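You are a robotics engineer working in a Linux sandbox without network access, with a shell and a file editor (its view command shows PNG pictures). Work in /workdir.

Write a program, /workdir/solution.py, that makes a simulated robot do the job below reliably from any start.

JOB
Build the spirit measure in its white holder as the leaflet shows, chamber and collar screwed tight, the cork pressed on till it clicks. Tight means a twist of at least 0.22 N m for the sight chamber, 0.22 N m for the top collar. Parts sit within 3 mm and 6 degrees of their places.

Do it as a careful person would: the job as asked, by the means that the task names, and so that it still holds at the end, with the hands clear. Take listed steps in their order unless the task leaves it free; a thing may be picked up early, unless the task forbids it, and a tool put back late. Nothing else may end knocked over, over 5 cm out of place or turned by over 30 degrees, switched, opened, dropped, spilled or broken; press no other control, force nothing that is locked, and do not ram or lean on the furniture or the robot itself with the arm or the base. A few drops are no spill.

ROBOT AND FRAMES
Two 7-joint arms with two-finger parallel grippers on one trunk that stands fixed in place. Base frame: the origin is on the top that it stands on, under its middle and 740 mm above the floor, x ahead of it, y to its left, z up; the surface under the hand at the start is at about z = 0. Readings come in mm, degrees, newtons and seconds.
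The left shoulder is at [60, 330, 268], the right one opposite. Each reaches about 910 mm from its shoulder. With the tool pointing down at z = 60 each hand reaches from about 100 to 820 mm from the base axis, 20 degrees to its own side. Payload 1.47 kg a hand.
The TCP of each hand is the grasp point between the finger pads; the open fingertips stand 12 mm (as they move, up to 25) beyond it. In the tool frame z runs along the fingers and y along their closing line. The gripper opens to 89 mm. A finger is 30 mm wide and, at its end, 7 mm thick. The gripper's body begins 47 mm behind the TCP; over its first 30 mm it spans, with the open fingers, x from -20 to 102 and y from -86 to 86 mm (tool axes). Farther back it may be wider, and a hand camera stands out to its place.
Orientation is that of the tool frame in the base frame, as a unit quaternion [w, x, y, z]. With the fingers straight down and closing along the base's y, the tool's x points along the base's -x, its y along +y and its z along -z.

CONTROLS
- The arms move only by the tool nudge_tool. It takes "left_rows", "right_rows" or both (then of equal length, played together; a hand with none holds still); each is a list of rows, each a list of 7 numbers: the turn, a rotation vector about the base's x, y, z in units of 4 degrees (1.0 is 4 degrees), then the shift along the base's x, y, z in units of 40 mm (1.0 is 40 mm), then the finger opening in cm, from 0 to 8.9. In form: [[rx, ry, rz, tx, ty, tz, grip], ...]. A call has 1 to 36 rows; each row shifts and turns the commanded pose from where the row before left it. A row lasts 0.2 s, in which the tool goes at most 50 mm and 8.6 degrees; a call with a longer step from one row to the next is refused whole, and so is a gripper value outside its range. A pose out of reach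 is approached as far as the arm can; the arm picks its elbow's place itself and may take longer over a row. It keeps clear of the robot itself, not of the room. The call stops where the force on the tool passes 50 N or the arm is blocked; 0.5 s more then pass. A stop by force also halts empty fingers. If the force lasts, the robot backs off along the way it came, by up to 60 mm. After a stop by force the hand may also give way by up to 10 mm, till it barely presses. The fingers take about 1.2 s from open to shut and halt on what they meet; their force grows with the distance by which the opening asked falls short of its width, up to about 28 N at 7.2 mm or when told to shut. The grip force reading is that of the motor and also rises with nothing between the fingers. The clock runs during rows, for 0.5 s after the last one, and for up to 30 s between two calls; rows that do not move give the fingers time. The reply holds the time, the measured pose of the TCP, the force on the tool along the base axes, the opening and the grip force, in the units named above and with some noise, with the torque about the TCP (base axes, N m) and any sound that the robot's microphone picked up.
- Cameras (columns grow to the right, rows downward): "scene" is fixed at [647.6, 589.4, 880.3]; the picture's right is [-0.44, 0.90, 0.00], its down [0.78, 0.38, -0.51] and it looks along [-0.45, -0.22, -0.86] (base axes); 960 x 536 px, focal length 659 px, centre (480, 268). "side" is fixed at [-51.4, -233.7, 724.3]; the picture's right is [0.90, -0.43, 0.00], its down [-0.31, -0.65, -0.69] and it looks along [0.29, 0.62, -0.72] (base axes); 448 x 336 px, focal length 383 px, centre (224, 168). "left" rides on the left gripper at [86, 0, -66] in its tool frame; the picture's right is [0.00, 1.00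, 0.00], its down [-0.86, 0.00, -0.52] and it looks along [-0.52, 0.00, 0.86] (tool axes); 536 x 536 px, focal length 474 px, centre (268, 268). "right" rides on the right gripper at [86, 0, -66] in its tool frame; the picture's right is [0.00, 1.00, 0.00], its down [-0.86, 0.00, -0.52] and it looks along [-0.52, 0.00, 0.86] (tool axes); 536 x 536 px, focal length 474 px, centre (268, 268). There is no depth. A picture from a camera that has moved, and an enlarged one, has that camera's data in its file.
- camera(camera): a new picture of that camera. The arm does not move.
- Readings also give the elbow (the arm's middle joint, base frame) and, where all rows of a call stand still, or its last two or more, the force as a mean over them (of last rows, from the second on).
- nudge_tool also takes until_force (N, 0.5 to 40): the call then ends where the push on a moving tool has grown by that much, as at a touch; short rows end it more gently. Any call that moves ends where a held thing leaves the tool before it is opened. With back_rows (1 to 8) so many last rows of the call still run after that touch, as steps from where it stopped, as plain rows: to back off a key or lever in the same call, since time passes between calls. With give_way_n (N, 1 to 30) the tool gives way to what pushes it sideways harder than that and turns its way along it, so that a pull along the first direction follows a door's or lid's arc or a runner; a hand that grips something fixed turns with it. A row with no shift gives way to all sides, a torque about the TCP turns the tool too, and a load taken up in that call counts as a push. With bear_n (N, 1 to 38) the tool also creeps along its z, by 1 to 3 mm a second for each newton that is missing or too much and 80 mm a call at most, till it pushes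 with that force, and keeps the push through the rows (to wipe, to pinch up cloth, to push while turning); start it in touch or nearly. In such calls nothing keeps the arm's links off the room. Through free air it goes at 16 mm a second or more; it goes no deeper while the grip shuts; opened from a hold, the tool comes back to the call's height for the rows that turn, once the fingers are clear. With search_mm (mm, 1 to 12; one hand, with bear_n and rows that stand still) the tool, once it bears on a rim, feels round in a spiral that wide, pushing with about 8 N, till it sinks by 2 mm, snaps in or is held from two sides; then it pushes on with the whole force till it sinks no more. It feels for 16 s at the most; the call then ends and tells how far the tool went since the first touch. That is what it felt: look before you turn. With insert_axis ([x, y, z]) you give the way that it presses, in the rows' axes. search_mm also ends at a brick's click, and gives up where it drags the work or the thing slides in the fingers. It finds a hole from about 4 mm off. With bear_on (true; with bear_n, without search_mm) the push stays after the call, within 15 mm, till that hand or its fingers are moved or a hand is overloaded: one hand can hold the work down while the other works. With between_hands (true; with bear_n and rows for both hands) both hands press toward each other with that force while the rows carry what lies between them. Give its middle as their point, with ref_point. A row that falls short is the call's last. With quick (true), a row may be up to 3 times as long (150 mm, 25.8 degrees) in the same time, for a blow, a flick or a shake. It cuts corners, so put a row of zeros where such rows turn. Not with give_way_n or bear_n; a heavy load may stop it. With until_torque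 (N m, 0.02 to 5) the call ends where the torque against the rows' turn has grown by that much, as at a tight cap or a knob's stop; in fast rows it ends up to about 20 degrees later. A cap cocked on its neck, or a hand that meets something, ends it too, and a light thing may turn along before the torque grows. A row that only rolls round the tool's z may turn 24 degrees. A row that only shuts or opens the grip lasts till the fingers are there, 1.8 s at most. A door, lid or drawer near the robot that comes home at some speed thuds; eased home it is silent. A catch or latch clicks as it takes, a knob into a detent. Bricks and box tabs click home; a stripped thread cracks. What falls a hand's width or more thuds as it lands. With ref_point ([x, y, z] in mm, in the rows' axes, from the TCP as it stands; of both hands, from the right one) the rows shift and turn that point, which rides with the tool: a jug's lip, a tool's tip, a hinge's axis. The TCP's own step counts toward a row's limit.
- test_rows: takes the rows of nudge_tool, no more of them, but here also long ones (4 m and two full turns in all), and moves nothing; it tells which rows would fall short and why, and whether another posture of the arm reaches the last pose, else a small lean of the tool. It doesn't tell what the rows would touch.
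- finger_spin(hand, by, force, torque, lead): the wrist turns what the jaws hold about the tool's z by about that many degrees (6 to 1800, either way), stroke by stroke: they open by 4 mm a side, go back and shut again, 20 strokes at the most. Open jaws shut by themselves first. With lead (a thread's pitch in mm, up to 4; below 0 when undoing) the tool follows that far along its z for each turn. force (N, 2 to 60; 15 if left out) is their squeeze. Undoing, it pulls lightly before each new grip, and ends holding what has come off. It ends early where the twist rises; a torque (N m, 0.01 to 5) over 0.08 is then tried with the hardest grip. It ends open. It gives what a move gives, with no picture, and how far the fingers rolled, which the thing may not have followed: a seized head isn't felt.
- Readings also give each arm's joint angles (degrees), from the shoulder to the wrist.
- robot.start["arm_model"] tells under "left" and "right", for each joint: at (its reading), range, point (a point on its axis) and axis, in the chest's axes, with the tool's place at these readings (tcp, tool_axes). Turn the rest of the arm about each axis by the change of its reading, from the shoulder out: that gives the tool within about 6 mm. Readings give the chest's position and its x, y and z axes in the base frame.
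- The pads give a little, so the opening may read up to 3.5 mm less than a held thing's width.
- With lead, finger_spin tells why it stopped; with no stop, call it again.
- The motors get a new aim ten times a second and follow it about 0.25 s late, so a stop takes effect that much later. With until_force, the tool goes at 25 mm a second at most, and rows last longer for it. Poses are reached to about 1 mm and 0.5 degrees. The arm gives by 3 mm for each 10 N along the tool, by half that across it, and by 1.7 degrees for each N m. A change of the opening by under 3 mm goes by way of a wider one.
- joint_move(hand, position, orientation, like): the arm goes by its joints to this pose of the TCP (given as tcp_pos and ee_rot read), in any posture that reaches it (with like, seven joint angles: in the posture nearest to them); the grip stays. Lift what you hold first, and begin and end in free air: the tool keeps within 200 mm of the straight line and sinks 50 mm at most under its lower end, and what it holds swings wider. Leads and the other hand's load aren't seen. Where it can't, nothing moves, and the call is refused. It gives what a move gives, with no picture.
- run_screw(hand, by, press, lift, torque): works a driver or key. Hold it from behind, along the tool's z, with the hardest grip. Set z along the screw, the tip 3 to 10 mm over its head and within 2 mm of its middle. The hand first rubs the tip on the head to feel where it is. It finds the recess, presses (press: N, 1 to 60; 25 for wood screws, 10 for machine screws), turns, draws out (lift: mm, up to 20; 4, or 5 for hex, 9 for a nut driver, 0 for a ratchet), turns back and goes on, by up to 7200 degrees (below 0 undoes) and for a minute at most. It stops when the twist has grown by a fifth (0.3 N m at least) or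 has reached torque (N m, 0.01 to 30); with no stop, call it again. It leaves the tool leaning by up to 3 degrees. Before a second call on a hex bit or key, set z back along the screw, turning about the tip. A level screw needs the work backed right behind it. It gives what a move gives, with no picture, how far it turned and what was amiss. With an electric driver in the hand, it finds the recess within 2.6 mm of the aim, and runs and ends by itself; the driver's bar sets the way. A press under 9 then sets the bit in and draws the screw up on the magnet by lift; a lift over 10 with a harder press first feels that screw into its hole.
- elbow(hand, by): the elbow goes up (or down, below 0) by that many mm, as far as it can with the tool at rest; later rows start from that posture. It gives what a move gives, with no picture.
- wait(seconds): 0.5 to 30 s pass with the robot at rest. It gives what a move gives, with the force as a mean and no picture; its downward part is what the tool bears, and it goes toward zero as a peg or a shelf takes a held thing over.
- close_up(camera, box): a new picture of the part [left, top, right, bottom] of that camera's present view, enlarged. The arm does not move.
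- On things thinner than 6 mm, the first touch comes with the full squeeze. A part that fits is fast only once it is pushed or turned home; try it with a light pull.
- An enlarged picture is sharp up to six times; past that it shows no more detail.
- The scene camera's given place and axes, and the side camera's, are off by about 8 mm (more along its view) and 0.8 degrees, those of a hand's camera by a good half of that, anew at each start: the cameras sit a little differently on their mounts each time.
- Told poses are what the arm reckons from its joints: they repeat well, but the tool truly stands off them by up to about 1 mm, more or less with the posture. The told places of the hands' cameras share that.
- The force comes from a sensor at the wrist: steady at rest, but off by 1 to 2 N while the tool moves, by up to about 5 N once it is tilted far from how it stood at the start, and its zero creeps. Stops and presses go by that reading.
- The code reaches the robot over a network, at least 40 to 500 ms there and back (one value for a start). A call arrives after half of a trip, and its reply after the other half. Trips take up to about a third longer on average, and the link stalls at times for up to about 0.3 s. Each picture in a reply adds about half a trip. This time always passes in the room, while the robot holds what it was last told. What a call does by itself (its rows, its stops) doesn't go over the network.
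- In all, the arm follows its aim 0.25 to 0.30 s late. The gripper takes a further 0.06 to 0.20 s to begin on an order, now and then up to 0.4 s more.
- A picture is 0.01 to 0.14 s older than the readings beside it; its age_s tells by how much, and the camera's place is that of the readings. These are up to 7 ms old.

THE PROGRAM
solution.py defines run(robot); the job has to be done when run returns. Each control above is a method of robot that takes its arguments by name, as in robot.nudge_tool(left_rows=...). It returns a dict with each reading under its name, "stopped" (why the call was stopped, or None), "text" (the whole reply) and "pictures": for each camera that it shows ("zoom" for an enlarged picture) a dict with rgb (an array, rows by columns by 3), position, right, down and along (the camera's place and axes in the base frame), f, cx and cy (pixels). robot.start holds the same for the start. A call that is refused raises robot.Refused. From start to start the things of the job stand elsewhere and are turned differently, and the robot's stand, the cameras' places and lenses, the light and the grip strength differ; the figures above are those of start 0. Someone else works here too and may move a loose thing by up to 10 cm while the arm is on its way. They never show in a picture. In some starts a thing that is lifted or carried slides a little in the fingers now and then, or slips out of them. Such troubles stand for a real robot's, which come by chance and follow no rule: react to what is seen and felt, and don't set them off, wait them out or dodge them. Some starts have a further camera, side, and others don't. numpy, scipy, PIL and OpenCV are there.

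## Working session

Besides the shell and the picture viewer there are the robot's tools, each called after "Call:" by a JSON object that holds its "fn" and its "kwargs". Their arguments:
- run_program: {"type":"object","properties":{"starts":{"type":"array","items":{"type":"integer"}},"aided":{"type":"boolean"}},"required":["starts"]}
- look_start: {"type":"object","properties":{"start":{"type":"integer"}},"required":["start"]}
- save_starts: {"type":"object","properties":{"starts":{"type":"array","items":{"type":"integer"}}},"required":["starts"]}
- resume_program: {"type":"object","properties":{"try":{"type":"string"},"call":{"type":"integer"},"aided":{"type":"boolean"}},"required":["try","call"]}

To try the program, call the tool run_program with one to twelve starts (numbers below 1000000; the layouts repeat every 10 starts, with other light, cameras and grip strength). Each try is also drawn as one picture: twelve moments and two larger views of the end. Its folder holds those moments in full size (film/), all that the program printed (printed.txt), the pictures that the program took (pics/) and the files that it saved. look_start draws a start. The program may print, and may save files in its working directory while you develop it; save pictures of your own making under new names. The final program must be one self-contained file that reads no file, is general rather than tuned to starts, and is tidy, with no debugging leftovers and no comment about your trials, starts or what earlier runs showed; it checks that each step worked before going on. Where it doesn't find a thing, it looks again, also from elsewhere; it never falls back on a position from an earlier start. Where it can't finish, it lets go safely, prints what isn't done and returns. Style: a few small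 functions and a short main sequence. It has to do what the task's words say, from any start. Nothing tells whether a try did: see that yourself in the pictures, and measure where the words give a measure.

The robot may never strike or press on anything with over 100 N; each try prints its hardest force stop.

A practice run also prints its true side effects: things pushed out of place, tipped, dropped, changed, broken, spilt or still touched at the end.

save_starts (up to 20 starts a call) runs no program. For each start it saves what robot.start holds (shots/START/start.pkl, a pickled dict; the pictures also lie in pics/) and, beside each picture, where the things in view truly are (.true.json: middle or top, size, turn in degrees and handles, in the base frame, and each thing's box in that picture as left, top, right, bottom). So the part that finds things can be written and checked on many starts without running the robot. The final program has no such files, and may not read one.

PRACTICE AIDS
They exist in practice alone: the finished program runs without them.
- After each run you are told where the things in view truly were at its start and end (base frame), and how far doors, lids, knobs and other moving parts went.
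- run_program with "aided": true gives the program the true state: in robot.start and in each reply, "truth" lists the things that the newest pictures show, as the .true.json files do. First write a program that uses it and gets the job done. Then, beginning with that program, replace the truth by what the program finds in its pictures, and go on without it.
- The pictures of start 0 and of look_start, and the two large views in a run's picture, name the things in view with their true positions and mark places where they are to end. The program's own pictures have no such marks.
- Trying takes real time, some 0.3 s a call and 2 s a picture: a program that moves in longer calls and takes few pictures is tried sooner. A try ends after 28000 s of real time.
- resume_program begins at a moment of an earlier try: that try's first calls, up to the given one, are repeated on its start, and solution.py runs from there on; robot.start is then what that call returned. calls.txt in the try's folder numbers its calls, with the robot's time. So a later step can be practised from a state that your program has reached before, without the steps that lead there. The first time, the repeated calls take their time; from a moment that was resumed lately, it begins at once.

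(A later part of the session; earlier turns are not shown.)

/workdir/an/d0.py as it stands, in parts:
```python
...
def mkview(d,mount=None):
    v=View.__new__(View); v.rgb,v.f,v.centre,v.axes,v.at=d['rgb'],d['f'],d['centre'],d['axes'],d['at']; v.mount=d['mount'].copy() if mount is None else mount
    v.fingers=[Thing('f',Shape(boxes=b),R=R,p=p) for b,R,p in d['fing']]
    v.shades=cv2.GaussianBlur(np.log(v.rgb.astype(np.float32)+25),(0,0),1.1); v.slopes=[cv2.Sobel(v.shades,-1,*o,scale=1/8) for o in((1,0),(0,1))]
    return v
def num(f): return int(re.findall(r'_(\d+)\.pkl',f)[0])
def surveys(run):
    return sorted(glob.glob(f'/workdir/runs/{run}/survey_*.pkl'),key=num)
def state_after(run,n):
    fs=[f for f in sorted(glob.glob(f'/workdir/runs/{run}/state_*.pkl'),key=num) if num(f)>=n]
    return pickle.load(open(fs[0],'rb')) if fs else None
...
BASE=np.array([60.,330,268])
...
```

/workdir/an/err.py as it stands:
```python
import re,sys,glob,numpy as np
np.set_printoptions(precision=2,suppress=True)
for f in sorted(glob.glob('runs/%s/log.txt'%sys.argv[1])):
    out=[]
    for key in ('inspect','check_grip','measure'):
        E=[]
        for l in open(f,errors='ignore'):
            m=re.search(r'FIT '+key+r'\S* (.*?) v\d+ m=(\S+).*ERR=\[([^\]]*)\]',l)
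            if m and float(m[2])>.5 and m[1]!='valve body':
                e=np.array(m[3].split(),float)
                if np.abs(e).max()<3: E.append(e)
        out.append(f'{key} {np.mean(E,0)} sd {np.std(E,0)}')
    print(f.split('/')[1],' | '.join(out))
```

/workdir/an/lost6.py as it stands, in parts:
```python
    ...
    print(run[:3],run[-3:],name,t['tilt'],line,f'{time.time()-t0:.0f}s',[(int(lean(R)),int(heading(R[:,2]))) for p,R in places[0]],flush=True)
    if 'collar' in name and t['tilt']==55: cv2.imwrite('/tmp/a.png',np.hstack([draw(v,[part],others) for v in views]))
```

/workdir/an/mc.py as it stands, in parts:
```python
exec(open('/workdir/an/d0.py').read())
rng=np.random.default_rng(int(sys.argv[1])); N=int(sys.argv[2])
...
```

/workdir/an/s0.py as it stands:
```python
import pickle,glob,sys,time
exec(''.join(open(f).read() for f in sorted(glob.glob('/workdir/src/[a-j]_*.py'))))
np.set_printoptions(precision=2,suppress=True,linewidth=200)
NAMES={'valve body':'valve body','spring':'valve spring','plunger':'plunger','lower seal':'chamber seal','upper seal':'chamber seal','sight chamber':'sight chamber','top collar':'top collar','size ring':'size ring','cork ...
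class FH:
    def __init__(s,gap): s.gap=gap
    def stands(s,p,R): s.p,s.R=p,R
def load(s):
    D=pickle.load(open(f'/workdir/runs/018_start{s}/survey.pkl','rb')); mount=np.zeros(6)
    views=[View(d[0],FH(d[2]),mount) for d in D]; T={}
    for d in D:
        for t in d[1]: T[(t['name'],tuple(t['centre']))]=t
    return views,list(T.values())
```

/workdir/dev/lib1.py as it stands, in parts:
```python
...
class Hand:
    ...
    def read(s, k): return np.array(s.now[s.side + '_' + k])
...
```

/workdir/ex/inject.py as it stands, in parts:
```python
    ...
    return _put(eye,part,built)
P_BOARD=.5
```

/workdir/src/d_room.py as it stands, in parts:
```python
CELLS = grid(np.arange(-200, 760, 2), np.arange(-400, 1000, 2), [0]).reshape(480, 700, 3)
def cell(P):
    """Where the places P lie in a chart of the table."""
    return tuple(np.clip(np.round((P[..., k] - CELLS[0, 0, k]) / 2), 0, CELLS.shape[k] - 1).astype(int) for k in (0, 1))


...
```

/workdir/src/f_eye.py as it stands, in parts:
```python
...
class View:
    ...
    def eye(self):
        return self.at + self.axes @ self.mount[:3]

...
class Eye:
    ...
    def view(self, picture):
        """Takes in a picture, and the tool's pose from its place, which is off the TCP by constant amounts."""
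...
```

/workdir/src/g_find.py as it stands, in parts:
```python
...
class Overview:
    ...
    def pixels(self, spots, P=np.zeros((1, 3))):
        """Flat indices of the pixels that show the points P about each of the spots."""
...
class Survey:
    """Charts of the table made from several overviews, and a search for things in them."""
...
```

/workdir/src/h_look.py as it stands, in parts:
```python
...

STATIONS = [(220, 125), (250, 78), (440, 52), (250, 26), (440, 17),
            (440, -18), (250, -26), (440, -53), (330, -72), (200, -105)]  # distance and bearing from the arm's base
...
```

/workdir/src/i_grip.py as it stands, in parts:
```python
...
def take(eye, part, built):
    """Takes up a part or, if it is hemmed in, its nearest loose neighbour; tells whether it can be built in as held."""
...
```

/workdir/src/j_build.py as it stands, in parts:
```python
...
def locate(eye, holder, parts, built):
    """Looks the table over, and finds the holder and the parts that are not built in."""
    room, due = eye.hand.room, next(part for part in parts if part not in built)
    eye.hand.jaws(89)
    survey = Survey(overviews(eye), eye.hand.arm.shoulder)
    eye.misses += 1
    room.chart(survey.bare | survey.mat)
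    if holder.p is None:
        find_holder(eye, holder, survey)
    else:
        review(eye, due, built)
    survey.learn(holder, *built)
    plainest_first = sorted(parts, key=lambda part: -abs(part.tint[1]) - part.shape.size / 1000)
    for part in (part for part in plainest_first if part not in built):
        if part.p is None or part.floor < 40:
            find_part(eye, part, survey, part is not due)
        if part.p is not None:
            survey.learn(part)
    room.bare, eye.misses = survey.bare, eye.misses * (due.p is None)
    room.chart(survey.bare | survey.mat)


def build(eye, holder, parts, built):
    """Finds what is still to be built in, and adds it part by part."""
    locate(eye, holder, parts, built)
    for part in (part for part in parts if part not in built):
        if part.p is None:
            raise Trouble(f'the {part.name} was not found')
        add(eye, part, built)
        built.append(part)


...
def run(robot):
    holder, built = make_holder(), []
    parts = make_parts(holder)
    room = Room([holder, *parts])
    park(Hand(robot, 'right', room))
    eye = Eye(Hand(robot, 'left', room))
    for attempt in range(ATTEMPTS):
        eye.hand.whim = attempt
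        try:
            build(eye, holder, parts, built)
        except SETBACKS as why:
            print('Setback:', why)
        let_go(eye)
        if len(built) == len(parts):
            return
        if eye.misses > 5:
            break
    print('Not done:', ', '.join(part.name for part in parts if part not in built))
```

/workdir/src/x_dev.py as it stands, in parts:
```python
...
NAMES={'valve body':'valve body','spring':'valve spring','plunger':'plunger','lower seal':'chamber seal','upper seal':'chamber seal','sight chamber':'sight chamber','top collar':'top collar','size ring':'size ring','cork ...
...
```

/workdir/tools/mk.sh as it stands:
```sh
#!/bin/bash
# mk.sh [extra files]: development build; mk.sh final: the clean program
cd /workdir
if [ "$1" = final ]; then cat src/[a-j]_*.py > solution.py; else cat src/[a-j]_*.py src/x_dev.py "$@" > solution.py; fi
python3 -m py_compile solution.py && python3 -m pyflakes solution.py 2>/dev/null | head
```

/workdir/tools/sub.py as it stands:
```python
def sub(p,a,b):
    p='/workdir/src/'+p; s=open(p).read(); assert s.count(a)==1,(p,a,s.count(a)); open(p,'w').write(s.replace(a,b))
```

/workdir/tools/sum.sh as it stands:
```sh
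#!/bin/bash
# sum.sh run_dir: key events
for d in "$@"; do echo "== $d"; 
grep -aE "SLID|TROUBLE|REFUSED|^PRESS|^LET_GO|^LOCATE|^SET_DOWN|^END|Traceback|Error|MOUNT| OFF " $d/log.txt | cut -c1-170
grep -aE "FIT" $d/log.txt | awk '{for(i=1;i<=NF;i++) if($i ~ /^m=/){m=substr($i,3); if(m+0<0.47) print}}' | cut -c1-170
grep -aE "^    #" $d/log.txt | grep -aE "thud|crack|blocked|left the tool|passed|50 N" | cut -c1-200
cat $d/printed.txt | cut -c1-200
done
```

```bash
cd /workdir && export OMP_NUM_THREADS=1 && tools/sum.sh runs/047_start1* | grep -v "LET_GO\|MOUNT\|Setback\|^t=" | sed -E 's/\[[0-9.,]{20,}\]/[..]/' | cut -c1-160; grep -a "FIT measure.*\(plunger\|spring\)" runs/047_start14[01]/log.txt | sed -E 's/\[[0-9.,]{20,}\]/[..]/' | cut -c1-200; python3 an/hit.py '047*'; python3 an/err.py '047*' | tail -30
```

```text
== runs/047_start136
LOCATE holder call 3 t=6 real=4
  SLID lower seal [-0.6  0.4  3.1] 0.7
END t=709 real=844 calls=307 mem=579
== runs/047_start137
LOCATE holder call 3 t=6 real=4
SET_DOWN  call 118 t=288 real=410
SET_DOWN  call 142 t=331 real=454
  SLID lower seal [0.2 0.3 2. ] 12.6
  SLID lower seal [0.2 0.1 2.3] 11.9
  SLID sight chamber [-0.2 -0.8  2.4] 0.1
END t=846 real=944 calls=354 mem=605
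  FIT check_grip lower seal v52 m=0.39 p=[305.9 399.5  62.4] d=[-0.  -0.2 -0.6] lean=10.9 yaw=-150 ERR=[1.4 1.2 1.4] tilt=12
  FIT check_grip lower seal v54 m=0.37 p=[309.3 401.3  62.6] d=[0.1 0.1 0.1] lean=7.2 yaw=-150 ERR=[3.  2.1 4.6] tilt=12
== runs/047_start138
LOCATE holder call 2 t=4 real=3
  SLID upper seal [-0.   0.1  3.2] 2.6
END t=716 real=857 calls=313 mem=563
== runs/047_start139
LOCATE holder call 2 t=4 real=3
END t=657 real=813 calls=315 mem=597
== runs/047_start140
LOCATE holder call 2 t=4 real=4
  SLID lower seal [0.3 0.1 0.1] 5.7
LOCATE holder call 203 t=408 real=587
  SLID upper seal [ 1.5 -0.1 -1.7] 0.8
  SLID upper seal [-0.4  0.   1.4] 16.6
  SLID upper seal [ 0.6  0.1 -0.4] 5.8
END t=826 real=965 calls=385 mem=621
  FIT inspect[0.05,0.05,0.05] sight chamber v19 m=0.05 p=[219.8 299.3  69.2] d=[-2.2  3.3 69.2] lean=176.9 yaw=-180 ERR=[-34.4  75.7   1.2] tilt=0
  FIT inspect[..] sight chamber v21 m=0.06 p=[223.8 292.2  12.1] d=[  4.   -7.1 -57.1] lean=6.0 yaw=-0 ERR=[-29.9  70.7  11.9] tilt=0
  FIT inspect[..] sight chamber v23 m=0.23 p=[348.1 325.6  20.4] d=[24.1 -0.4  2.4] lean=89.9 yaw=159 ERR=[ 61.1 100.6 -13.5] tilt=0
  FIT inspect[..] sight chamber v25 m=0.17 p=[321.6 31
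  FIT inspect[..] sight chamber v27 m=0.11 p=[317.3 289.8  23.2] d=[ 11.3 -14.2  17.2] lean=90.1 yaw=-60 ERR=[ 42.7  91.  -10.9] tilt=0
  FIT inspect[..] sight chamber v29 m
  FIT inspect[..] sight chamber v31 m=0.17 p=[327.5 389.4  27.4] d=[ 1.5 23.4  9.4] lean=79.3 yaw=-88 ERR=[ 74.5 130.9  -0.3] tilt=0
  FIT inspect[..] sight chamber v33 m=0.16 p=[262.7 330.6  20.2] d=[-19.9  21.2  -5. ] lean=89.1 yaw=-10 ERR=[ 43.2  99.9 -13.3] tilt=0
  FIT inspect[..] sight chamber v35 m=0.16 p=[345.5 350.4  27. ] d=[ -2.1  10.6 -10.2] lean=93.5 yaw=0 ERR=[ 58.6 127.1  -9.1] tilt=0
  FIT seen_on_measure[0.19,0.17,0.19] sight chamber v67 m=0.19 p=[305.3 348.5  44. ] d=[ 1.6 -1.3 -8. ] lean=7.1 yaw=1 ERR=[ 49.1 126.2  43.7] tilt=0
  FIT sight_base valve body v81 m=0.44 p=[303.4 349.8   5.8] d=[-0.2 -0.1 -0.2] lean=0.5 yaw=1 ERR=[-1.3  1.  -0.2] tilt=0
  FIT check_grip upper seal v89 m=0.30 p=[305.2 350.8 114.5] d=[0.  0.2 0.2] lean=7.9 yaw=-150 ERR=[ 0.9  0.7 -0.5] tilt=16
== runs/047_start141
LOCATE holder call 3 t=5 real=4
  SLID lower seal [0.  0.  0.2] 5.5
  SLID lower seal [0.2 0.  2.7] 5.0
  TROUBLE in pick: the size ring is not seen in the fingers
  TROUBLE in take: the size ring is not seen in the fingers
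  TROUBLE in add: the size ring is not seen in the fingers
LOCATE holder call 275 t=588 real=739
END t=713 real=841 calls=362 mem=574
  FIT check_grip size ring v75 m=0.14 p=[201.7 475.4  84.7] d=[-0.  0. -0.] lean=7.4 yaw=45 ERR=[ 9.3  7.8 84.1] tilt=0
  FIT check_grip size ring v76 m=0.16 p=[202.5 477.7  81.3] d=[-0.  0. -0.] lean=16.4 yaw=44 ERR=[ 9.5  9.6 80.6] tilt=0
  FIT seen_on_measure[..] size ring v77 m=0.31 p=[300.6 452.2 130.6] d=[-4.6  2.7  2. ] lean=31.5 yaw=47 ERR=[111.1 -16.2 129.3] t
    #272 586s nudge  p=[198.  472.2 111.6] lean=20 yaw=-135 gap=39.5 g=1.1 F=[ 0.1 -0.1 -0.1]  stopped in row 5 (left hand): the held thing left the tool; the c
runs/047_start140/log.txt:  FIT measure[..] spring v50 m=0.58 p=[302.7 350.3  52.1] d=[-1.4  0.5  0.1] lean=1.2 yaw=-109 ERR=[-0.1  0.4  0.1] tilt=0
runs/047_start140/log.txt:  FIT measure[0.75,0.75] plunger v56 m=0.75 p=[303.6 350.4  58.6] d=[0.9 0.5 0.6] lean=0.1 yaw=-60 ERR=[-0.4  0.5  0.6] tilt=0
runs/047_start141/log.txt:  FIT measure[..] spring v34 m=0.62 p=[306.3 449.4  53. ] d=[ 1.1 -0.1  1. ] lean=1.8 yaw=-7 ERR=[-0.1 -0.4  1. ] tilt=0
runs/047_start141/log.txt:  FIT measure[0.78,0.78] plunger v40 m=0.78 p=[306.2 449.9  58.5] d=[0.1 0.7 0.5] lean=0.1 yaw=-15 ERR=[ 0.2 -0.2  0.5] tilt=0
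047_start136 least 100
047_start137 least 94
047_start138 least 67
047_start139 least 70
047_start140 least 131
047_start141 least 64
047_start136 inspect [-0.23 -0.5  -0.46] sd [0.31 0.32 0.47] | check_grip [-0.38  0.15  0.25] sd [0.43 0.35 0.44] | measure [-0.27 -0.15 -0.02] sd [0.32 0.35 0.42]
047_start137 inspect [-0.42 -0.15 -0.56] sd [0.41 0.27 0.51] | check_grip [-0.11  0.48 -0.03] sd [0.61 0.61 0.63] | measure [-0.28  0.36 -0.26] sd [0.32 0.32 0.36]
047_start138 inspect [ 0.39  0.33 -0.19] sd [0.46 0.44 0.4 ] | check_grip [0.24 0.67 0.59] sd [0.34 0.46 0.39] | measure [0.32 0.28 0.39] sd [0.46 0.43 0.32]
047_start139 inspect [-0.56 -0.49 -0.46] sd [0.23 0.28 0.75] | check_grip [0.21 0.34 0.  ] sd [0.41 0.52 0.55] | measure [-0.01  0.07  0.02] sd [0.55 0.28 0.8 ]
047_start140 inspect [-0.38 -0.19 -0.48] sd [0.32 0.34 0.71] | check_grip [-0.24 -0.01  0.32] sd [0.49 0.5  0.58] | measure [-0.52  0.04 -0.11] sd [0.39 0.57 0.38]
047_start141 inspect [ 0.21 -0.23 -0.26] sd [0.39 0.32 0.44] | check_grip [-0.44 -0.07  0.48] sd [0.4  0.45 0.43] | measure [ 0.09 -0.12  0.26] sd [0.32 0.32 0.36]
```

View /workdir/runs/047_start140/film.png

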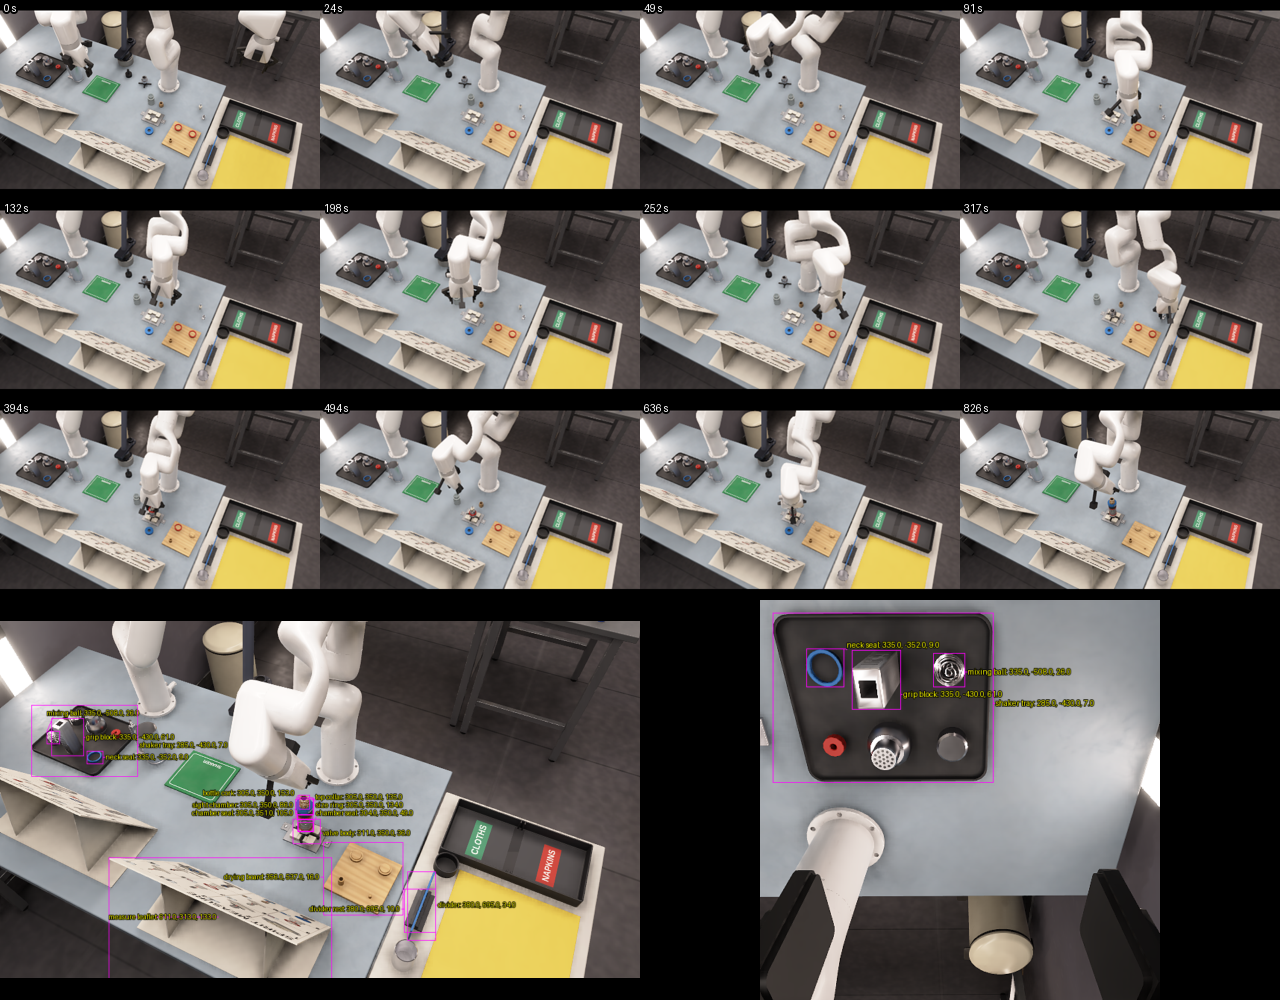

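```bash
cd /workdir && export OMP_NUM_THREADS=1 && cat > /tmp/e.py <<'EOF'
exec(open('/workdir/tools/sub.py').read())
sub('j_build.py','''eye.misses * (due.p is None)''','''eye.misses * any(part.p is None for part in parts)''')
sub('j_build.py','''    """Finds what is still to be built in, and adds it part by part."""
    locate(eye, holder, parts, built)
''','''    """Finds what is still to be built in, looking twice if something is missing, and adds it part by part."""
    locate(eye, holder, parts, built)
    if eye.misses:
        locate(eye, holder, parts, built)
''')
sub('j_build.py','eye.misses > 5','eye.misses > 7')
EOF
python3 /tmp/e.py; tools/mk.sh; grep -ah "finge " runs/047_start13[67]/log.txt | cut -c1-260; grep -ah -A3 "finger_spin" runs/047_start136/calls.txt | head -8 | cut -c1-300
```

```text
    #199 469s finge  p=[304.9 401.3 107.1] lean=1 yaw=63 gap=56.8 g=0.0 F=[0.5 0.2 0.1]  the twist at the wrist rose to the torque asked for  1069.0
    #256 629s finge  p=[305.  400.3 135.9] lean=0 yaw=68 gap=58.8 g=0.1 F=[0.2 0.4 0.4]  the twist at the wrist rose to the torque asked for  1069.0
    #251 590s finge  p=[304.9 400.3 103.5] lean=0 yaw=49 gap=56.0 g=0.1 F=[ 0.2 -0.1  0.2]  the twist at the wrist rose to the torque asked for  1040.0
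    #306 742s finge  p=[304.7 401.9 134.8] lean=0 yaw=-11 gap=60.2 g=0.1 F=[ 0.  -0.3 -0.2]    1000.0
    #307 768s finge  p=[304.3 401.9 133.9] lean=0 yaw=127 gap=59.5 g=0.0 F=[-0.3 -0.2  0. ]  the twist at the wrist rose to the torque asked for  92.0
199 468.6 s finger_spin
200 470.7 s nudge_tool
201 471.0 s close_up
202 473.4 s nudge_tool
--
256 628.9 s finger_spin
257 630.7 s nudge_tool
258 631.0 s close_up
```

Call:
{"fn": "run_program", "kwargs": {"starts": [142,143,144,145,146,147], "aided": true}}

```text
start 142: the program ran to its end; ended at 878 s after 363 calls; force stops 0; side effects: none; picture: runs/048_start142/film.png
truly, at the start (base frame, mm): valve body middle [369.0, 421.0, 30.0], turned 53.0 degrees; valve spring middle [417.0, 565.0, 13.0], turned 12.0 degrees; plunger middle [209.0, 464.0, 25.0], turned 100.0 degrees; chamber seal middle [235.0, 632.0, 21.0], turned -1.0 degrees; chamber seal middle [234.0, 552.0, 21.0], turned -1.0 degrees; size ring middle [151.0, 455.0, 6.0], turned 135.0 degrees; sight chamber middle [395.0, 173.0, 34.0], turned 94.0 degrees; top collar middle [252.0, 317.0, 27.0], turned 144.0 degrees; bottle cork middle [232.0, 257.0, 13.0], turned -166.0 degrees; shaker leaflet middle [559.0, -180.0, 133.0], turned -90.0 degrees; linen organiser middle [152.0, 910.0, 18.0], turned -180.0 degrees; shaker mat middle [255.0, 35.0, 3.0], turned -90.0 degrees; measure leaflet middle [572.0, 340.0, 133.0], turned -87.0 degrees; drying board middle [274.0, 591.0, 16.0], turned -91.0 degrees; small shaker middle [250.0, -153.0, 68.0], turned -90.0 degrees; divider middle [380.0, 745.0, 34.0], turned 180.0 degrees
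truly, at the end (base frame, mm): valve body middle [312.0, 400.0, 36.0], turned -89.0 degrees; valve spring middle [305.0, 400.0, 65.0], turned 42.0 degrees; plunger middle [305.0, 400.0, 83.0], turned 131.0 degrees; chamber seal middle [305.0, 400.0, 105.0], turned -85.0 degrees; chamber seal middle [305.0, 401.0, 49.0], turned -45.0 degrees; size ring middle [305.0, 400.0, 134.0], turned 165.0 degrees; sight chamber middle [305.0, 400.0, 86.0], turned 117.0 degrees; top collar middle [305.0, 400.0, 135.0], turned 169.0 degrees; bottle cork middle [305.0, 400.0, 153.0], turned -136.0 degrees; measure leaflet middle [572.0, 340.0, 133.0], turned -87.0 degrees; drying board middle [274.0, 591.0, 16.0], turned -91.0 degrees; grip block middle [335.0, -380.0, 61.0], turned -90.0 degrees; mixing ball middle [335.0, -458.0, 26.0], turned 0.0 degrees; shaker tray middle [285.0, -380.0, 7.0], turned -90.0 degrees; divider middle [380.0, 745.0, 34.0], turned 180.0 degrees; divider rest middle [380.0, 745.0, 10.0], turned 180.0 degrees
Setback: the spring is no longer where it was
t=878 real=847 calls=363

start 143: the program ran to its end; ended at 785 s after 383 calls; force stops 0; side effects: none; picture: runs/048_start143/film.png
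truly, at the start (base frame, mm): valve body middle [371.0, 240.0, 30.0], turned -103.0 degrees; valve spring middle [232.0, 281.0, 13.0], turned 61.0 degrees; plunger middle [366.0, 477.0, 25.0], turned 156.0 degrees; chamber seal middle [222.0, 433.0, 21.0], turned 1.0 degrees; chamber seal middle [224.0, 353.0, 21.0], turned 1.0 degrees; size ring middle [159.0, 109.0, 6.0], turned -174.0 degrees; sight chamber middle [176.0, -11.0, 34.0], turned -133.0 degrees; top collar middle [37.0, 179.0, 27.0], turned -21.0 degrees; bottle cork middle [223.0, 229.0, 13.0], turned -46.0 degrees; measure leaflet middle [578.0, 154.0, 133.0], turned -96.0 degrees; linen organiser middle [152.0, 710.0, 18.0], turned -180.0 degrees; divider middle [380.0, 545.0, 34.0], turned 180.0 degrees; shaker mat middle [255.0, -165.0, 3.0], turned -90.0 degrees; divider rest middle [380.0, 545.0, 10.0], turned 180.0 degrees; drying board middle [263.0, 393.0, 16.0], turned -89.0 degrees
truly, at the end (base frame, mm): valve body middle [312.0, 200.0, 36.0], turned -89.0 degrees; valve spring middle [305.0, 200.0, 65.0], turned 49.0 degrees; plunger middle [305.0, 201.0, 83.0], turned 113.0 degrees; chamber seal middle [305.0, 200.0, 49.0], turned -58.0 degrees; chamber seal middle [304.0, 200.0, 105.0], turned 32.0 degrees; size ring middle [305.0, 200.0, 134.0], turned -144.0 degrees; sight chamber middle [305.0, 200.0, 86.0], turned -115.0 degrees; top collar middle [305.0, 200.0, 135.0], turned -3.0 degrees; bottle cork middle [305.0, 200.0, 153.0], turned -16.0 degrees; measure leaflet middle [578.0, 154.0, 133.0], turned -96.0 degrees; grip block middle [335.0, -580.0, 61.0], turned -90.0 degrees; drying board middle [263.0, 393.0, 16.0], turned -89.0 degrees; neck seal middle [335.0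, -502.0, 9.0], turned 0.0 degrees; small shaker middle [250.0, -353.0, 68.0], turned -90.0 degrees; mixing ball middle [335.0, -658.0, 26.0], turned 0.0 degrees; shaker tray middle [285.0, -580.0, 7.0], turned -90.0 degrees
Setback: the sight chamber is no longer where it was
t=785 real=778 calls=383

start 144: the program ran to its end; ended at 732 s after 316 calls; force stops 0; side effects: none; picture: runs/048_start144/film.png
truly, at the start (base frame, mm): valve body middle [94.0, 223.0, 30.0], turned 82.0 degrees; valve spring middle [225.0, 561.0, 13.0], turned -162.0 degrees; plunger middle [364.0, 549.0, 25.0], turned -43.0 degrees; chamber seal middle [306.0, 497.0, 21.0], turned 8.0 degrees; chamber seal middle [318.0, 418.0, 21.0], turned 8.0 degrees; size ring middle [425.0, 280.0, 6.0], turned 66.0 degrees; sight chamber middle [368.0, 191.0, 34.0], turned 141.0 degrees; top collar middle [249.0, 122.0, 27.0], turned 150.0 degrees; bottle cork middle [208.0, 301.0, 13.0], turned -6.0 degrees; drying board middle [352.0, 463.0, 16.0], turned -82.0 degrees; divider middle [380.0, 645.0, 34.0], turned 180.0 degrees; shaker mat middle [255.0, -65.0, 3.0], turned -90.0 degrees; divider rest middle [380.0, 645.0, 10.0], turned 180.0 degrees; measure leaflet middle [593.0, 321.0, 133.0], turned -91.0 degrees; straw cup middle [513.0, 650.0, 35.0], turned 0.0 degrees
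truly, at the end (base frame, mm): valve body middle [311.0, 300.0, 36.0], turned -89.0 degrees; valve spring middle [305.0, 300.0, 65.0], turned 140.0 degrees; plunger middle [305.0, 301.0, 83.0], turned -86.0 degrees; chamber seal middle [305.0, 300.0, 105.0], turned -83.0 degrees; chamber seal middle [305.0, 299.0, 49.0], turned -21.0 degrees; size ring middle [305.0, 300.0, 134.0], turned 66.0 degrees; sight chamber middle [305.0, 300.0, 86.0], turned 142.0 degrees; top collar middle [305.0, 300.0, 135.0], turned -174.0 degrees; bottle cork middle [305.0, 300.0, 153.0], turned 53.0 degrees; measure leaflet middle [593.0, 321.0, 133.0], turned -91.0 degrees; drying board middle [352.0, 463.0, 16.0], turned -82.0 degrees; grip block middle [335.0, -480.0, 61.0], turned -90.0 degrees; mixing ball middle [335.0, -558.0, 26.0], turned 0.0 degrees; shaker tray middle [285.0, -480.0, 7.0], turned -90.0 degrees; neck seal middle [335.0, -402.0, 9.0], turned 0.0 degrees; divider middle [380.0, 645.0, 34.0], turned 180.0 degrees
t=732 real=706 calls=316

start 145: the program ran to its end; ended at 825 s after 371 calls; force stops 0; side effects: none; picture: runs/048_start145/film.png
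truly, at the start (base frame, mm): valve body middle [137.0, 519.0, 30.0], turned -98.0 degrees; valve spring middle [363.0, 798.0, 13.0], turned 42.0 degrees; plunger middle [356.0, 554.0, 25.0], turned -173.0 degrees; chamber seal middle [182.0, 737.0, 21.0], turned 1.0 degrees; chamber seal middle [183.0, 658.0, 21.0], turned 1.0 degrees; size ring middle [55.0, 780.0, 6.0], turned 16.0 degrees; sight chamber middle [341.0, 468.0, 34.0], turned -158.0 degrees; top collar middle [17.0, 547.0, 27.0], turned -166.0 degrees; bottle cork middle [344.0, 303.0, 13.0], turned -99.0 degrees; shaker leaflet middle [509.0, -30.0, 133.0], turned -90.0 degrees; small shaker middle [200.0, -3.0, 68.0], turned -90.0 degrees; drying board middle [222.0, 698.0, 16.0], turned -89.0 degrees; shaker mat middle [205.0, 185.0, 3.0], turned -90.0 degrees; grip block middle [285.0, -230.0, 61.0], turned -90.0 degrees; divider middle [330.0, 895.0, 34.0], turned 180.0 degrees; divider rest middle [330.0, 895.0, 10.0], turned 180.0 degrees
truly, at the end (base frame, mm): valve body middle [262.0, 550.0, 36.0], turned -89.0 degrees; plunger middle [254.0, 550.0, 83.0], turned -140.0 degrees; chamber seal middle [255.0, 550.0, 105.0], turned 31.0 degrees; chamber seal middle [255.0, 550.0, 49.0], turned 33.0 degrees; size ring middle [255.0, 550.0, 134.0], turned -29.0 degrees; sight chamber middle [255.0, 550.0, 86.0], turned -140.0 degrees; top collar middle [255.0, 550.0, 135.0], turned 91.0 degrees; bottle cork middle [255.0, 550.0, 153.0], turned -69.0 degrees; drying board middle [222.0, 698.0, 16.0], turned -89.0 degrees; measure leaflet middle [510.0, 439.0, 133.0], turned -84.0 degrees; divider middle [330.0, 895.0, 34.0], turned 180.0 degrees; mixing ball middle [285.0, -308.0,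 26.0], turned 0.0 degrees; divider rest middle [330.0, 895.0, 10.0], turned 180.0 degrees; grip block middle [285.0, -230.0, 61.0], turned -90.0 degrees
Setback: the spring is no longer where it was
t=825 real=823 calls=371

start 146: the program ran to its end; ended at 629 s after 306 calls; force stops 0; side effects: none; picture: runs/048_start146/film.png
truly, at the start (base frame, mm): valve body middle [247.0, 273.0, 30.0], turned -141.0 degrees; valve spring middle [328.0, 352.0, 19.0], turned -17.0 degrees; plunger middle [252.0, 406.0, 25.0], turned -168.0 degrees; chamber seal middle [144.0, 579.0, 21.0], turned 24.0 degrees; chamber seal middle [176.0, 506.0, 21.0], turned 24.0 degrees; size ring middle [176.0, 383.0, 6.0], turned 47.0 degrees; sight chamber middle [395.0, 276.0, 34.0], turned 160.0 degrees; top collar middle [405.0, 395.0, 27.0], turned 37.0 degrees; bottle cork middle [352.0, 169.0, 13.0], turned -128.0 degrees; shaker mat middle [255.0, 35.0, 3.0], turned -90.0 degrees; small shaker middle [250.0, -153.0, 68.0], turned -90.0 degrees; shaker leaflet middle [559.0, -180.0, 133.0], turned -90.0 degrees; linen organiser middle [152.0, 910.0, 18.0], turned -180.0 degrees; drying board middle [197.0, 558.0, 16.0], turned -66.0 degrees; divider middle [380.0, 745.0, 34.0], turned 180.0 degrees; divider rest middle [380.0, 745.0, 10.0], turned 180.0 degrees
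truly, at the end (base frame, mm): valve body middle [311.0, 400.0, 36.0], turned -89.0 degrees; valve spring middle [305.0, 401.0, 65.0], turned 0.0 degrees; plunger middle [306.0, 401.0, 83.0], turned 179.0 degrees; chamber seal middle [305.0, 401.0, 105.0], turned 55.0 degrees; chamber seal middle [304.0, 401.0, 49.0], turned -20.0 degrees; size ring middle [306.0, 400.0, 134.0], turned 32.0 degrees; sight chamber middle [305.0, 400.0, 86.0], turned 177.0 degrees; top collar middle [305.0, 400.0, 135.0], turned 44.0 degrees; bottle cork middle [305.0, 400.0, 153.0], turned -84.0 degrees; measure leaflet middle [578.0, 396.0, 133.0], turned -92.0 degrees; drying board middle [197.0, 558.0, 16.0], turned -66.0 degrees; grip block middle [335.0, -380.0, 61.0], turned -90.0 degrees; mixing ball middle [335.0, -458.0, 26.0], turned 0.0 degrees; shaker tray middle [285.0, -380.0, 7.0], turned -90.0 degrees; divider middle [380.0, 745.0, 34.0], turned 180.0 degrees; divider rest middle [380.0, 745.0, 10.0], turned 180.0 degrees
t=628 real=665 calls=306

start 147: the program ran to its end; ended at 821 s after 405 calls; force stops 0; side effects: none; picture: runs/048_start147/film.png
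truly, at the start (base frame, mm): valve body middle [233.0, 292.0, 30.0], turned 52.0 degrees; valve spring middle [240.0, 416.0, 7.0], turned -90.0 degrees; plunger middle [141.0, 580.0, 25.0], turned -48.0 degrees; chamber seal middle [256.0, 618.0, 21.0], turned -4.0 degrees; chamber seal middle [251.0, 538.0, 21.0], turned -4.0 degrees; size ring middle [381.0, 249.0, 6.0], turned -134.0 degrees; sight chamber middle [430.0, 426.0, 34.0], turned -102.0 degrees; top collar middle [415.0, 336.0, 27.0], turned 47.0 degrees; bottle cork middle [180.0, 213.0, 13.0], turned 12.0 degrees; linen organiser middle [152.0, 910.0, 18.0], turned -180.0 degrees; shaker leaflet middle [559.0, -180.0, 133.0], turned -90.0 degrees; drying board middle [293.0, 576.0, 16.0], turned -94.0 degrees; small shaker middle [250.0, -153.0, 68.0], turned -90.0 degrees; shaker mat middle [255.0, 35.0, 3.0], turned -90.0 degrees; divider middle [380.0, 745.0, 34.0], turned 180.0 degrees; divider rest middle [380.0, 745.0, 10.0], turned 180.0 degrees
truly, at the end (base frame, mm): valve body middle [312.0, 400.0, 36.0], turned -89.0 degrees; valve spring middle [305.0, 400.0, 65.0], turned 162.0 degrees; plunger middle [306.0, 399.0, 83.0], turned -110.0 degrees; chamber seal middle [305.0, 400.0, 49.0], turned -48.0 degrees; chamber seal middle [305.0, 400.0, 105.0], turned -92.0 degrees; size ring middle [305.0, 400.0, 134.0], turned -104.0 degrees; sight chamber middle [305.0, 400.0, 86.0], turned -94.0 degrees; top collar middle [305.0, 400.0, 135.0], turned 66.0 degrees; bottle cork middle [305.0, 400.0, 153.0], turned 41.0 degrees; measure leaflet middle [599.0, 396.0, 133.0], turned -89.0 degrees; drying board middle [293.0, 576.0, 16.0], turned -94.0 degrees; grip block middle [335.0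, -380.0, 61.0], turned -90.0 degrees; mixing ball middle [335.0, -458.0, 26.0], turned 0.0 degrees; shaker tray middle [285.0, -380.0, 7.0], turned -90.0 degrees; divider middle [380.0, 745.0, 34.0], turned 180.0 degrees; neck seal middle [335.0, -302.0, 9.0], turned 0.0 degrees
Setback: the sight chamber is no longer where it was
t=820 real=823 calls=405
```

```bash
cd /workdir && export OMP_NUM_THREADS=1 && cat > an/cov.py <<'EOF'
exec(open('/workdir/an/d0.py').read())
ims=[]; rel=[]; absl=[]
for run in sorted(r.split('/')[-1] for r in glob.glob('/workdir/runs/04[78]*')):
    f=surveys(run)[0]; D=pickle.load(open(f,'rb')); st=state_after(run,num(f)); h=st['things'][0][0]
    for t in D['truth']:
        if t['name'] in NAMES.values(): rel.append(np.subtract(t['centre'][:2],h[:2])); absl.append(t['centre'][:2])
    if run[-3:] in('143','145'):
        sv=Survey([(v,v.shades) for v in [mkview(d) for d in D['views']]],BASE); n=0; rgb=np.zeros(CELLS.shape)
        for o in sv.views:
            at=o.pixels(CELLS.reshape(-1,3)).reshape(480,700); s=o.open.take(at); n=n+s; rgb+=s[...,None]*o.view.rgb.reshape(-1,3)[at]
        ims.append((np.uint8(rgb/np.maximum(n,1)[...,None])[...,::-1].copy(),n,h))
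rel=np.array(rel); print(rel.min(0),rel.max(0))
out=[]
for im,n,h in ims:
    for k,c in((1,(0,0,255)),(2,(0,255,255))):
        cs,_=cv2.findContours(np.uint8(n>=k),cv2.RETR_LIST,cv2.CHAIN_APPROX_NONE); cv2.drawContours(im,cs,-1,c,1)
    for p in absl: i,j=cell(np.array([*p,0.])); cv2.circle(im,(int(j),int(i)),2,(255,0,0),-1)
    for p in rel: i,j=cell(np.array([*(p+h[:2]),0.])); cv2.circle(im,(int(j),int(i)),2,(255,0,255),-1)
    out.append(im[::-1,::-1])
cv2.imwrite('/tmp/a.png',np.hstack(out))
EOF
python3 an/cov.py; cat an/mc.py
```

```text
[-267.95 -271.11] [131.64 277.13]
exec(open('/workdir/an/d0.py').read())
rng=np.random.default_rng(int(sys.argv[1])); N=int(sys.argv[2])
def first(run): return int(re.search(r'^ADD valve body call (\d+)',open(f'runs/{run}/log.txt',errors='ignore').read(),re.M)[1])
RUNS=['036_start110','038_start121','038_start122','038_start123','035_start114','035_start115','036_start116','036_start117','038_start118','036_start119']
def robot_ok(p,R,gap):
    P=p+np.array([[0,gap/2+5,tip(gap)-4],[0,-gap/2-5,tip(gap)-4]])@R.T-BASE
    return norm(P[:,:2]*[.85,1],axis=1).min()>(85 if p[2]>35 else 76)
def ways_for(eye,part):
    hand=eye.hand; holds=holds_for(part)
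    for k,h in enumerate(holds):
        part.hold=h; hand.gap=h.opening; ways=grips(part); poses=[grasp(part,R) for R,_ in ways]
        if not poses: continue
        keep=[i for i,(p,R) in enumerate(poses) if robot_ok(p+6*R[:,2],R,h.opening)]
        if len(keep)>60:
            keep=list(rng.permutation(keep))
            if hand.rank([poses[i] for i in keep[:40]],np.zeros(40),85,part): return k+1
        if keep and hand.rank([poses[i] for i in keep],np.zeros(len(keep)),85,part): return k+1
    return False
tot={}; bad=[]
for run in RUNS:
    call=first(run)
    for it in range(N):
        eye,holder,parts,built=scene(run,call); room=eye.hand.room
        k=rng.integers(9); part=parts[k]
        if any(t.p is None for t in parts): break
        for t in parts[:k]: t.p,t.R=seat_pose(t)
        built=parts[:k]; p0=part.p*[1,1,0]; mode='drop'
        for _ in range(200):
            if mode=='move': spot=p0+turn(2,rng.uniform(0,360))[:,0]*rng.uniform(40,100); tilt,roll=0,0
            else:
                s=min(1,rng.uniform(0,1.3)); spot=p0*(1-s)+holder.p*s+np.r_[rng.normal(0,35,2),0]
                rests=[r for r in part.rests if r[0]>45]; tilt,roll=rests[rng.integers(len(rests))] if rests else (0,0)
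            part.R=turn(2,rng.uniform(0,360))@turn(1,tilt)@turn(2,roll); part.p=np.zeros(3); part.p=spot-part.middle*[1,1,0]-UP*part.floor
            P=part.world(part.shape.cloud)
            if room.gap(P,part).min()>0.5 and norm((P-BASE)[:,:2],axis=1).min()>(85 if mode=='move' else 66): break
        else: continue
        room.inland=np.minimum(room.inland,distance_to(footprint(part,10))-distance_to(~footprint(part,10)))
        w=ways_for(eye,part); res=f'ok{w}' if w else 'stuck'
        if res=='stuck':
            for o in parts[k+1:]:
                if norm(o.middle-part.middle)<130: o.p=None
            if ways_for(eye,part): res='room'
        tot.setdefault((mode,part.name),[]).append(res)
        if res=='stuck':
            d=part.middle-holder.p; print(run,mode,part.name,'rel holder',d[:2].round(),'base',norm((part.middle-BASE)[:2]).round(),'axis',part.R[:,2].round(2),'hill',room.inland[cell(part.middle+30*turn(2,np.arange(0,360,30))[...,0])].max().round(),flush=True)
for key,v in sorted(tot.items()): print(key,len(v),[v.count(f'ok{k}') for k in range(1,7)],'room',v.count('room'),'stuck',v.count('stuck'))
```

View /tmp/a.png

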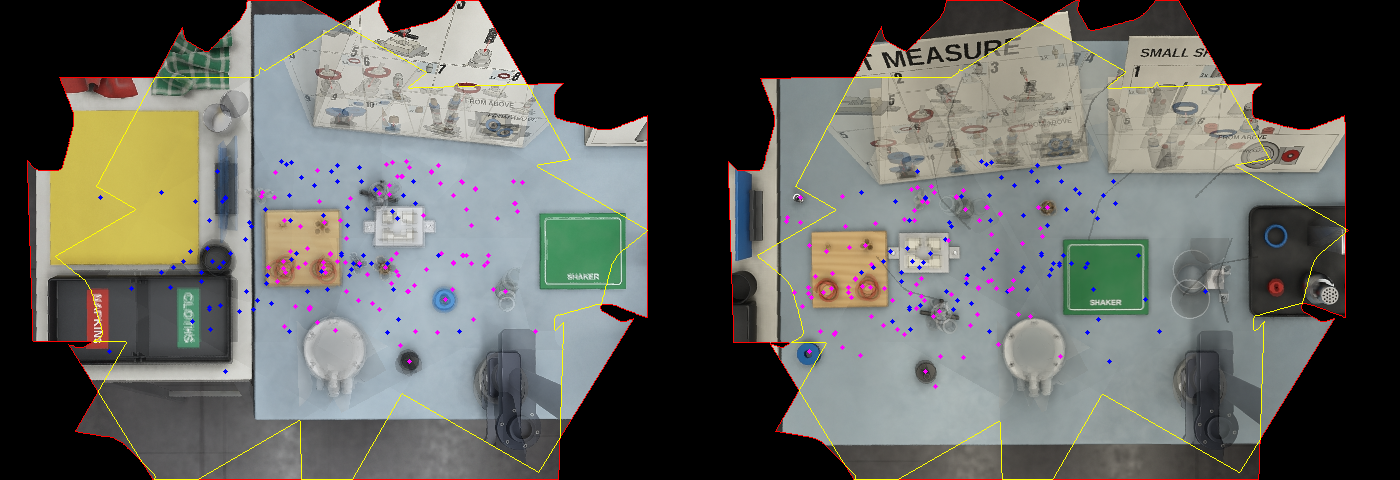

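```bash
cd /workdir && export OMP_NUM_THREADS=1 && cat > /tmp/e.py <<'EOF'
exec(open('/workdir/tools/sub.py').read())
sub('h_look.py','STATIONS = [(220, 125), (250, 78), (440, 52),','STATIONS = [(220, 125), (450, 88), (250, 78), (440, 52),')
EOF
python3 /tmp/e.py; tools/sum.sh runs/048_start1* | grep -v "LET_GO\|MOUNT\|Setback\|^t=\|TROUBLE in \(take\|add\)\|FIT seen_on" | sed -E 's/\[[0-9.,]{20,}\]/[..]/' | cut -c1-150; python3 an/hit.py '048*'; sed -i 's/^P_BOARD=.5/P_BOARD=.1/' ex/inject.py; tools/mk.sh ex/inject.py
```

```text
== runs/048_start142
LOCATE holder call 3 t=6 real=3
  TROUBLE in pick: the spring is no longer where it was
LOCATE holder call 114 t=268 real=332
    #155 371s joint  p=[416.9 634.6 204.2] lean=0 yaw=-90 gap=88.6 g=0.1 F=[-0.1 -0.2  0.2] q=[-37   2  -4 119   0  60  50] OFF [-17.   1. -24. 120.  
END t=878 real=847 calls=363 mem=592
  FIT pick spring v29 m=0.05 p=[416.2 566.    0.1] d=[-0.6  1.1  0.1] lean=0.0 yaw=25 ERR=[-16.8 -69.    0.1] tilt=0
  FIT inspect[..] spring v34 m=0.03 p=[416.5 566.6   0.4] d=[0.3 0.6 0.3] lean=0.9 yaw=-153 ERR=[-16.7 -68.3   0.
  FIT inspect[..] spring v36 m=0.03 p=[417.3 566.7  1
== runs/048_start143
LOCATE holder call 3 t=5 real=2
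  TROUBLE in pick: the sight chamber is no longer where it was
LOCATE holder call 194 t=353 real=412
END t=785 real=778 calls=383 mem=646
  FIT pick sight chamber v50 m=0.04 p=[175.7 -12.8  -0. ] d=[-0.1 -1.4 -0. ] lean=0.0 yaw=-0 ERR=[52.7 -0.8 -0. ] tilt=0
  FIT inspect[0.05,0.05] sight chamber v59 m=0.05 p=[176.4 -12.6   0.7] d=[0.7 0.3 0.7] lean=2.0 yaw=-0 ERR=[52.2 -0.5  0.7] tilt=0
  FIT inspect[0.05,0.05,0.08,0.08] sight chamber v61 m=0.08 p=[168.1 -16.7  12.4] d=[-8.3 -4.1 11.7] lean=10.7 yaw=-0 ERR=[50.8 -1.8 11.8] tilt=0
== runs/048_start144
LOCATE holder call 2 t=5 real=2
  SLID plunger [-1.4 -0.6  1.4] 1.6
END t=732 real=706 calls=316 mem=639
== runs/048_start145
LOCATE holder call 2 t=5 real=3
    #47 93s joint  p=[147.4 795.5 211.4] lean=0 yaw=-60 gap=88.9 g=0.1 F=[0.  0.4 0. ] q=[-71   2  -9 118   0  61  40] OFF [-91.   2.  12. 118.  -0.  
  TROUBLE in pick: the spring is no longer where it was
LOCATE holder call 113 t=239 real=312
END t=825 real=823 calls=371 mem=573
  FIT pick spring v29 m=0.04 p=[363.9 796.2   0. ] d=[ 1.1 -0.4  0. ] lean=0.0 yaw=68 ERR=[-91.1 -11.8   0. ] tilt=0
  FIT inspect[..] spring v36 m=0.02 p=[363.8 796.7   0. ] d=[-0.1  0.5  0. ] lean=2.2 yaw=77 ERR=[-91.3 -11.8   0
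  FIT inspect[..] spring v38 m=0.02 p=[362.1 796.7  -
== runs/048_start146
LOCATE holder call 2 t=5 real=2
END t=628 real=665 calls=306 mem=582
== runs/048_start147
LOCATE holder call 2 t=4 real=2
SET_DOWN  call 117 t=248 real=337
SET_DOWN  call 140 t=279 real=360
  TROUBLE in pick: the sight chamber is no longer where it was
LOCATE holder call 230 t=406 real=464
  SLID upper seal [-0.4  0.   0.8] 11.2
  SLID upper seal [ 0.1 -0.2  0.3] 8.7
END t=820 real=823 calls=405 mem=600
  FIT pick sight chamber v56 m=0.08 p=[428.5 425.7   0.1] d=[0.2 0.6 0.1] lean=0.0 yaw=-0 ERR=[-33.5  68.7   0.1] tilt=0
  FIT inspect[0.07,0.07] sight chamber v63 m=0.07 p=[427.1 427.7   1.6] d=[-1.4  2.   1.5] lean=5.6 yaw=0 ERR=[-32.   69.    1.4] tilt=0
  FIT inspect[0.08,0.07,0.09,0.09] sight chamber v65 m=0.09 p=[428.  421.3  18.4] d=[ 0.9 -6.4 16.8] lean=2.6 yaw=-0 ERR=[-35.5  64.5  18.3] tilt=0
048_start142 least 60
048_start143 least 137
048_start144 least 79
048_start145 least 47
048_start146 least 99
048_start147 least 91
```

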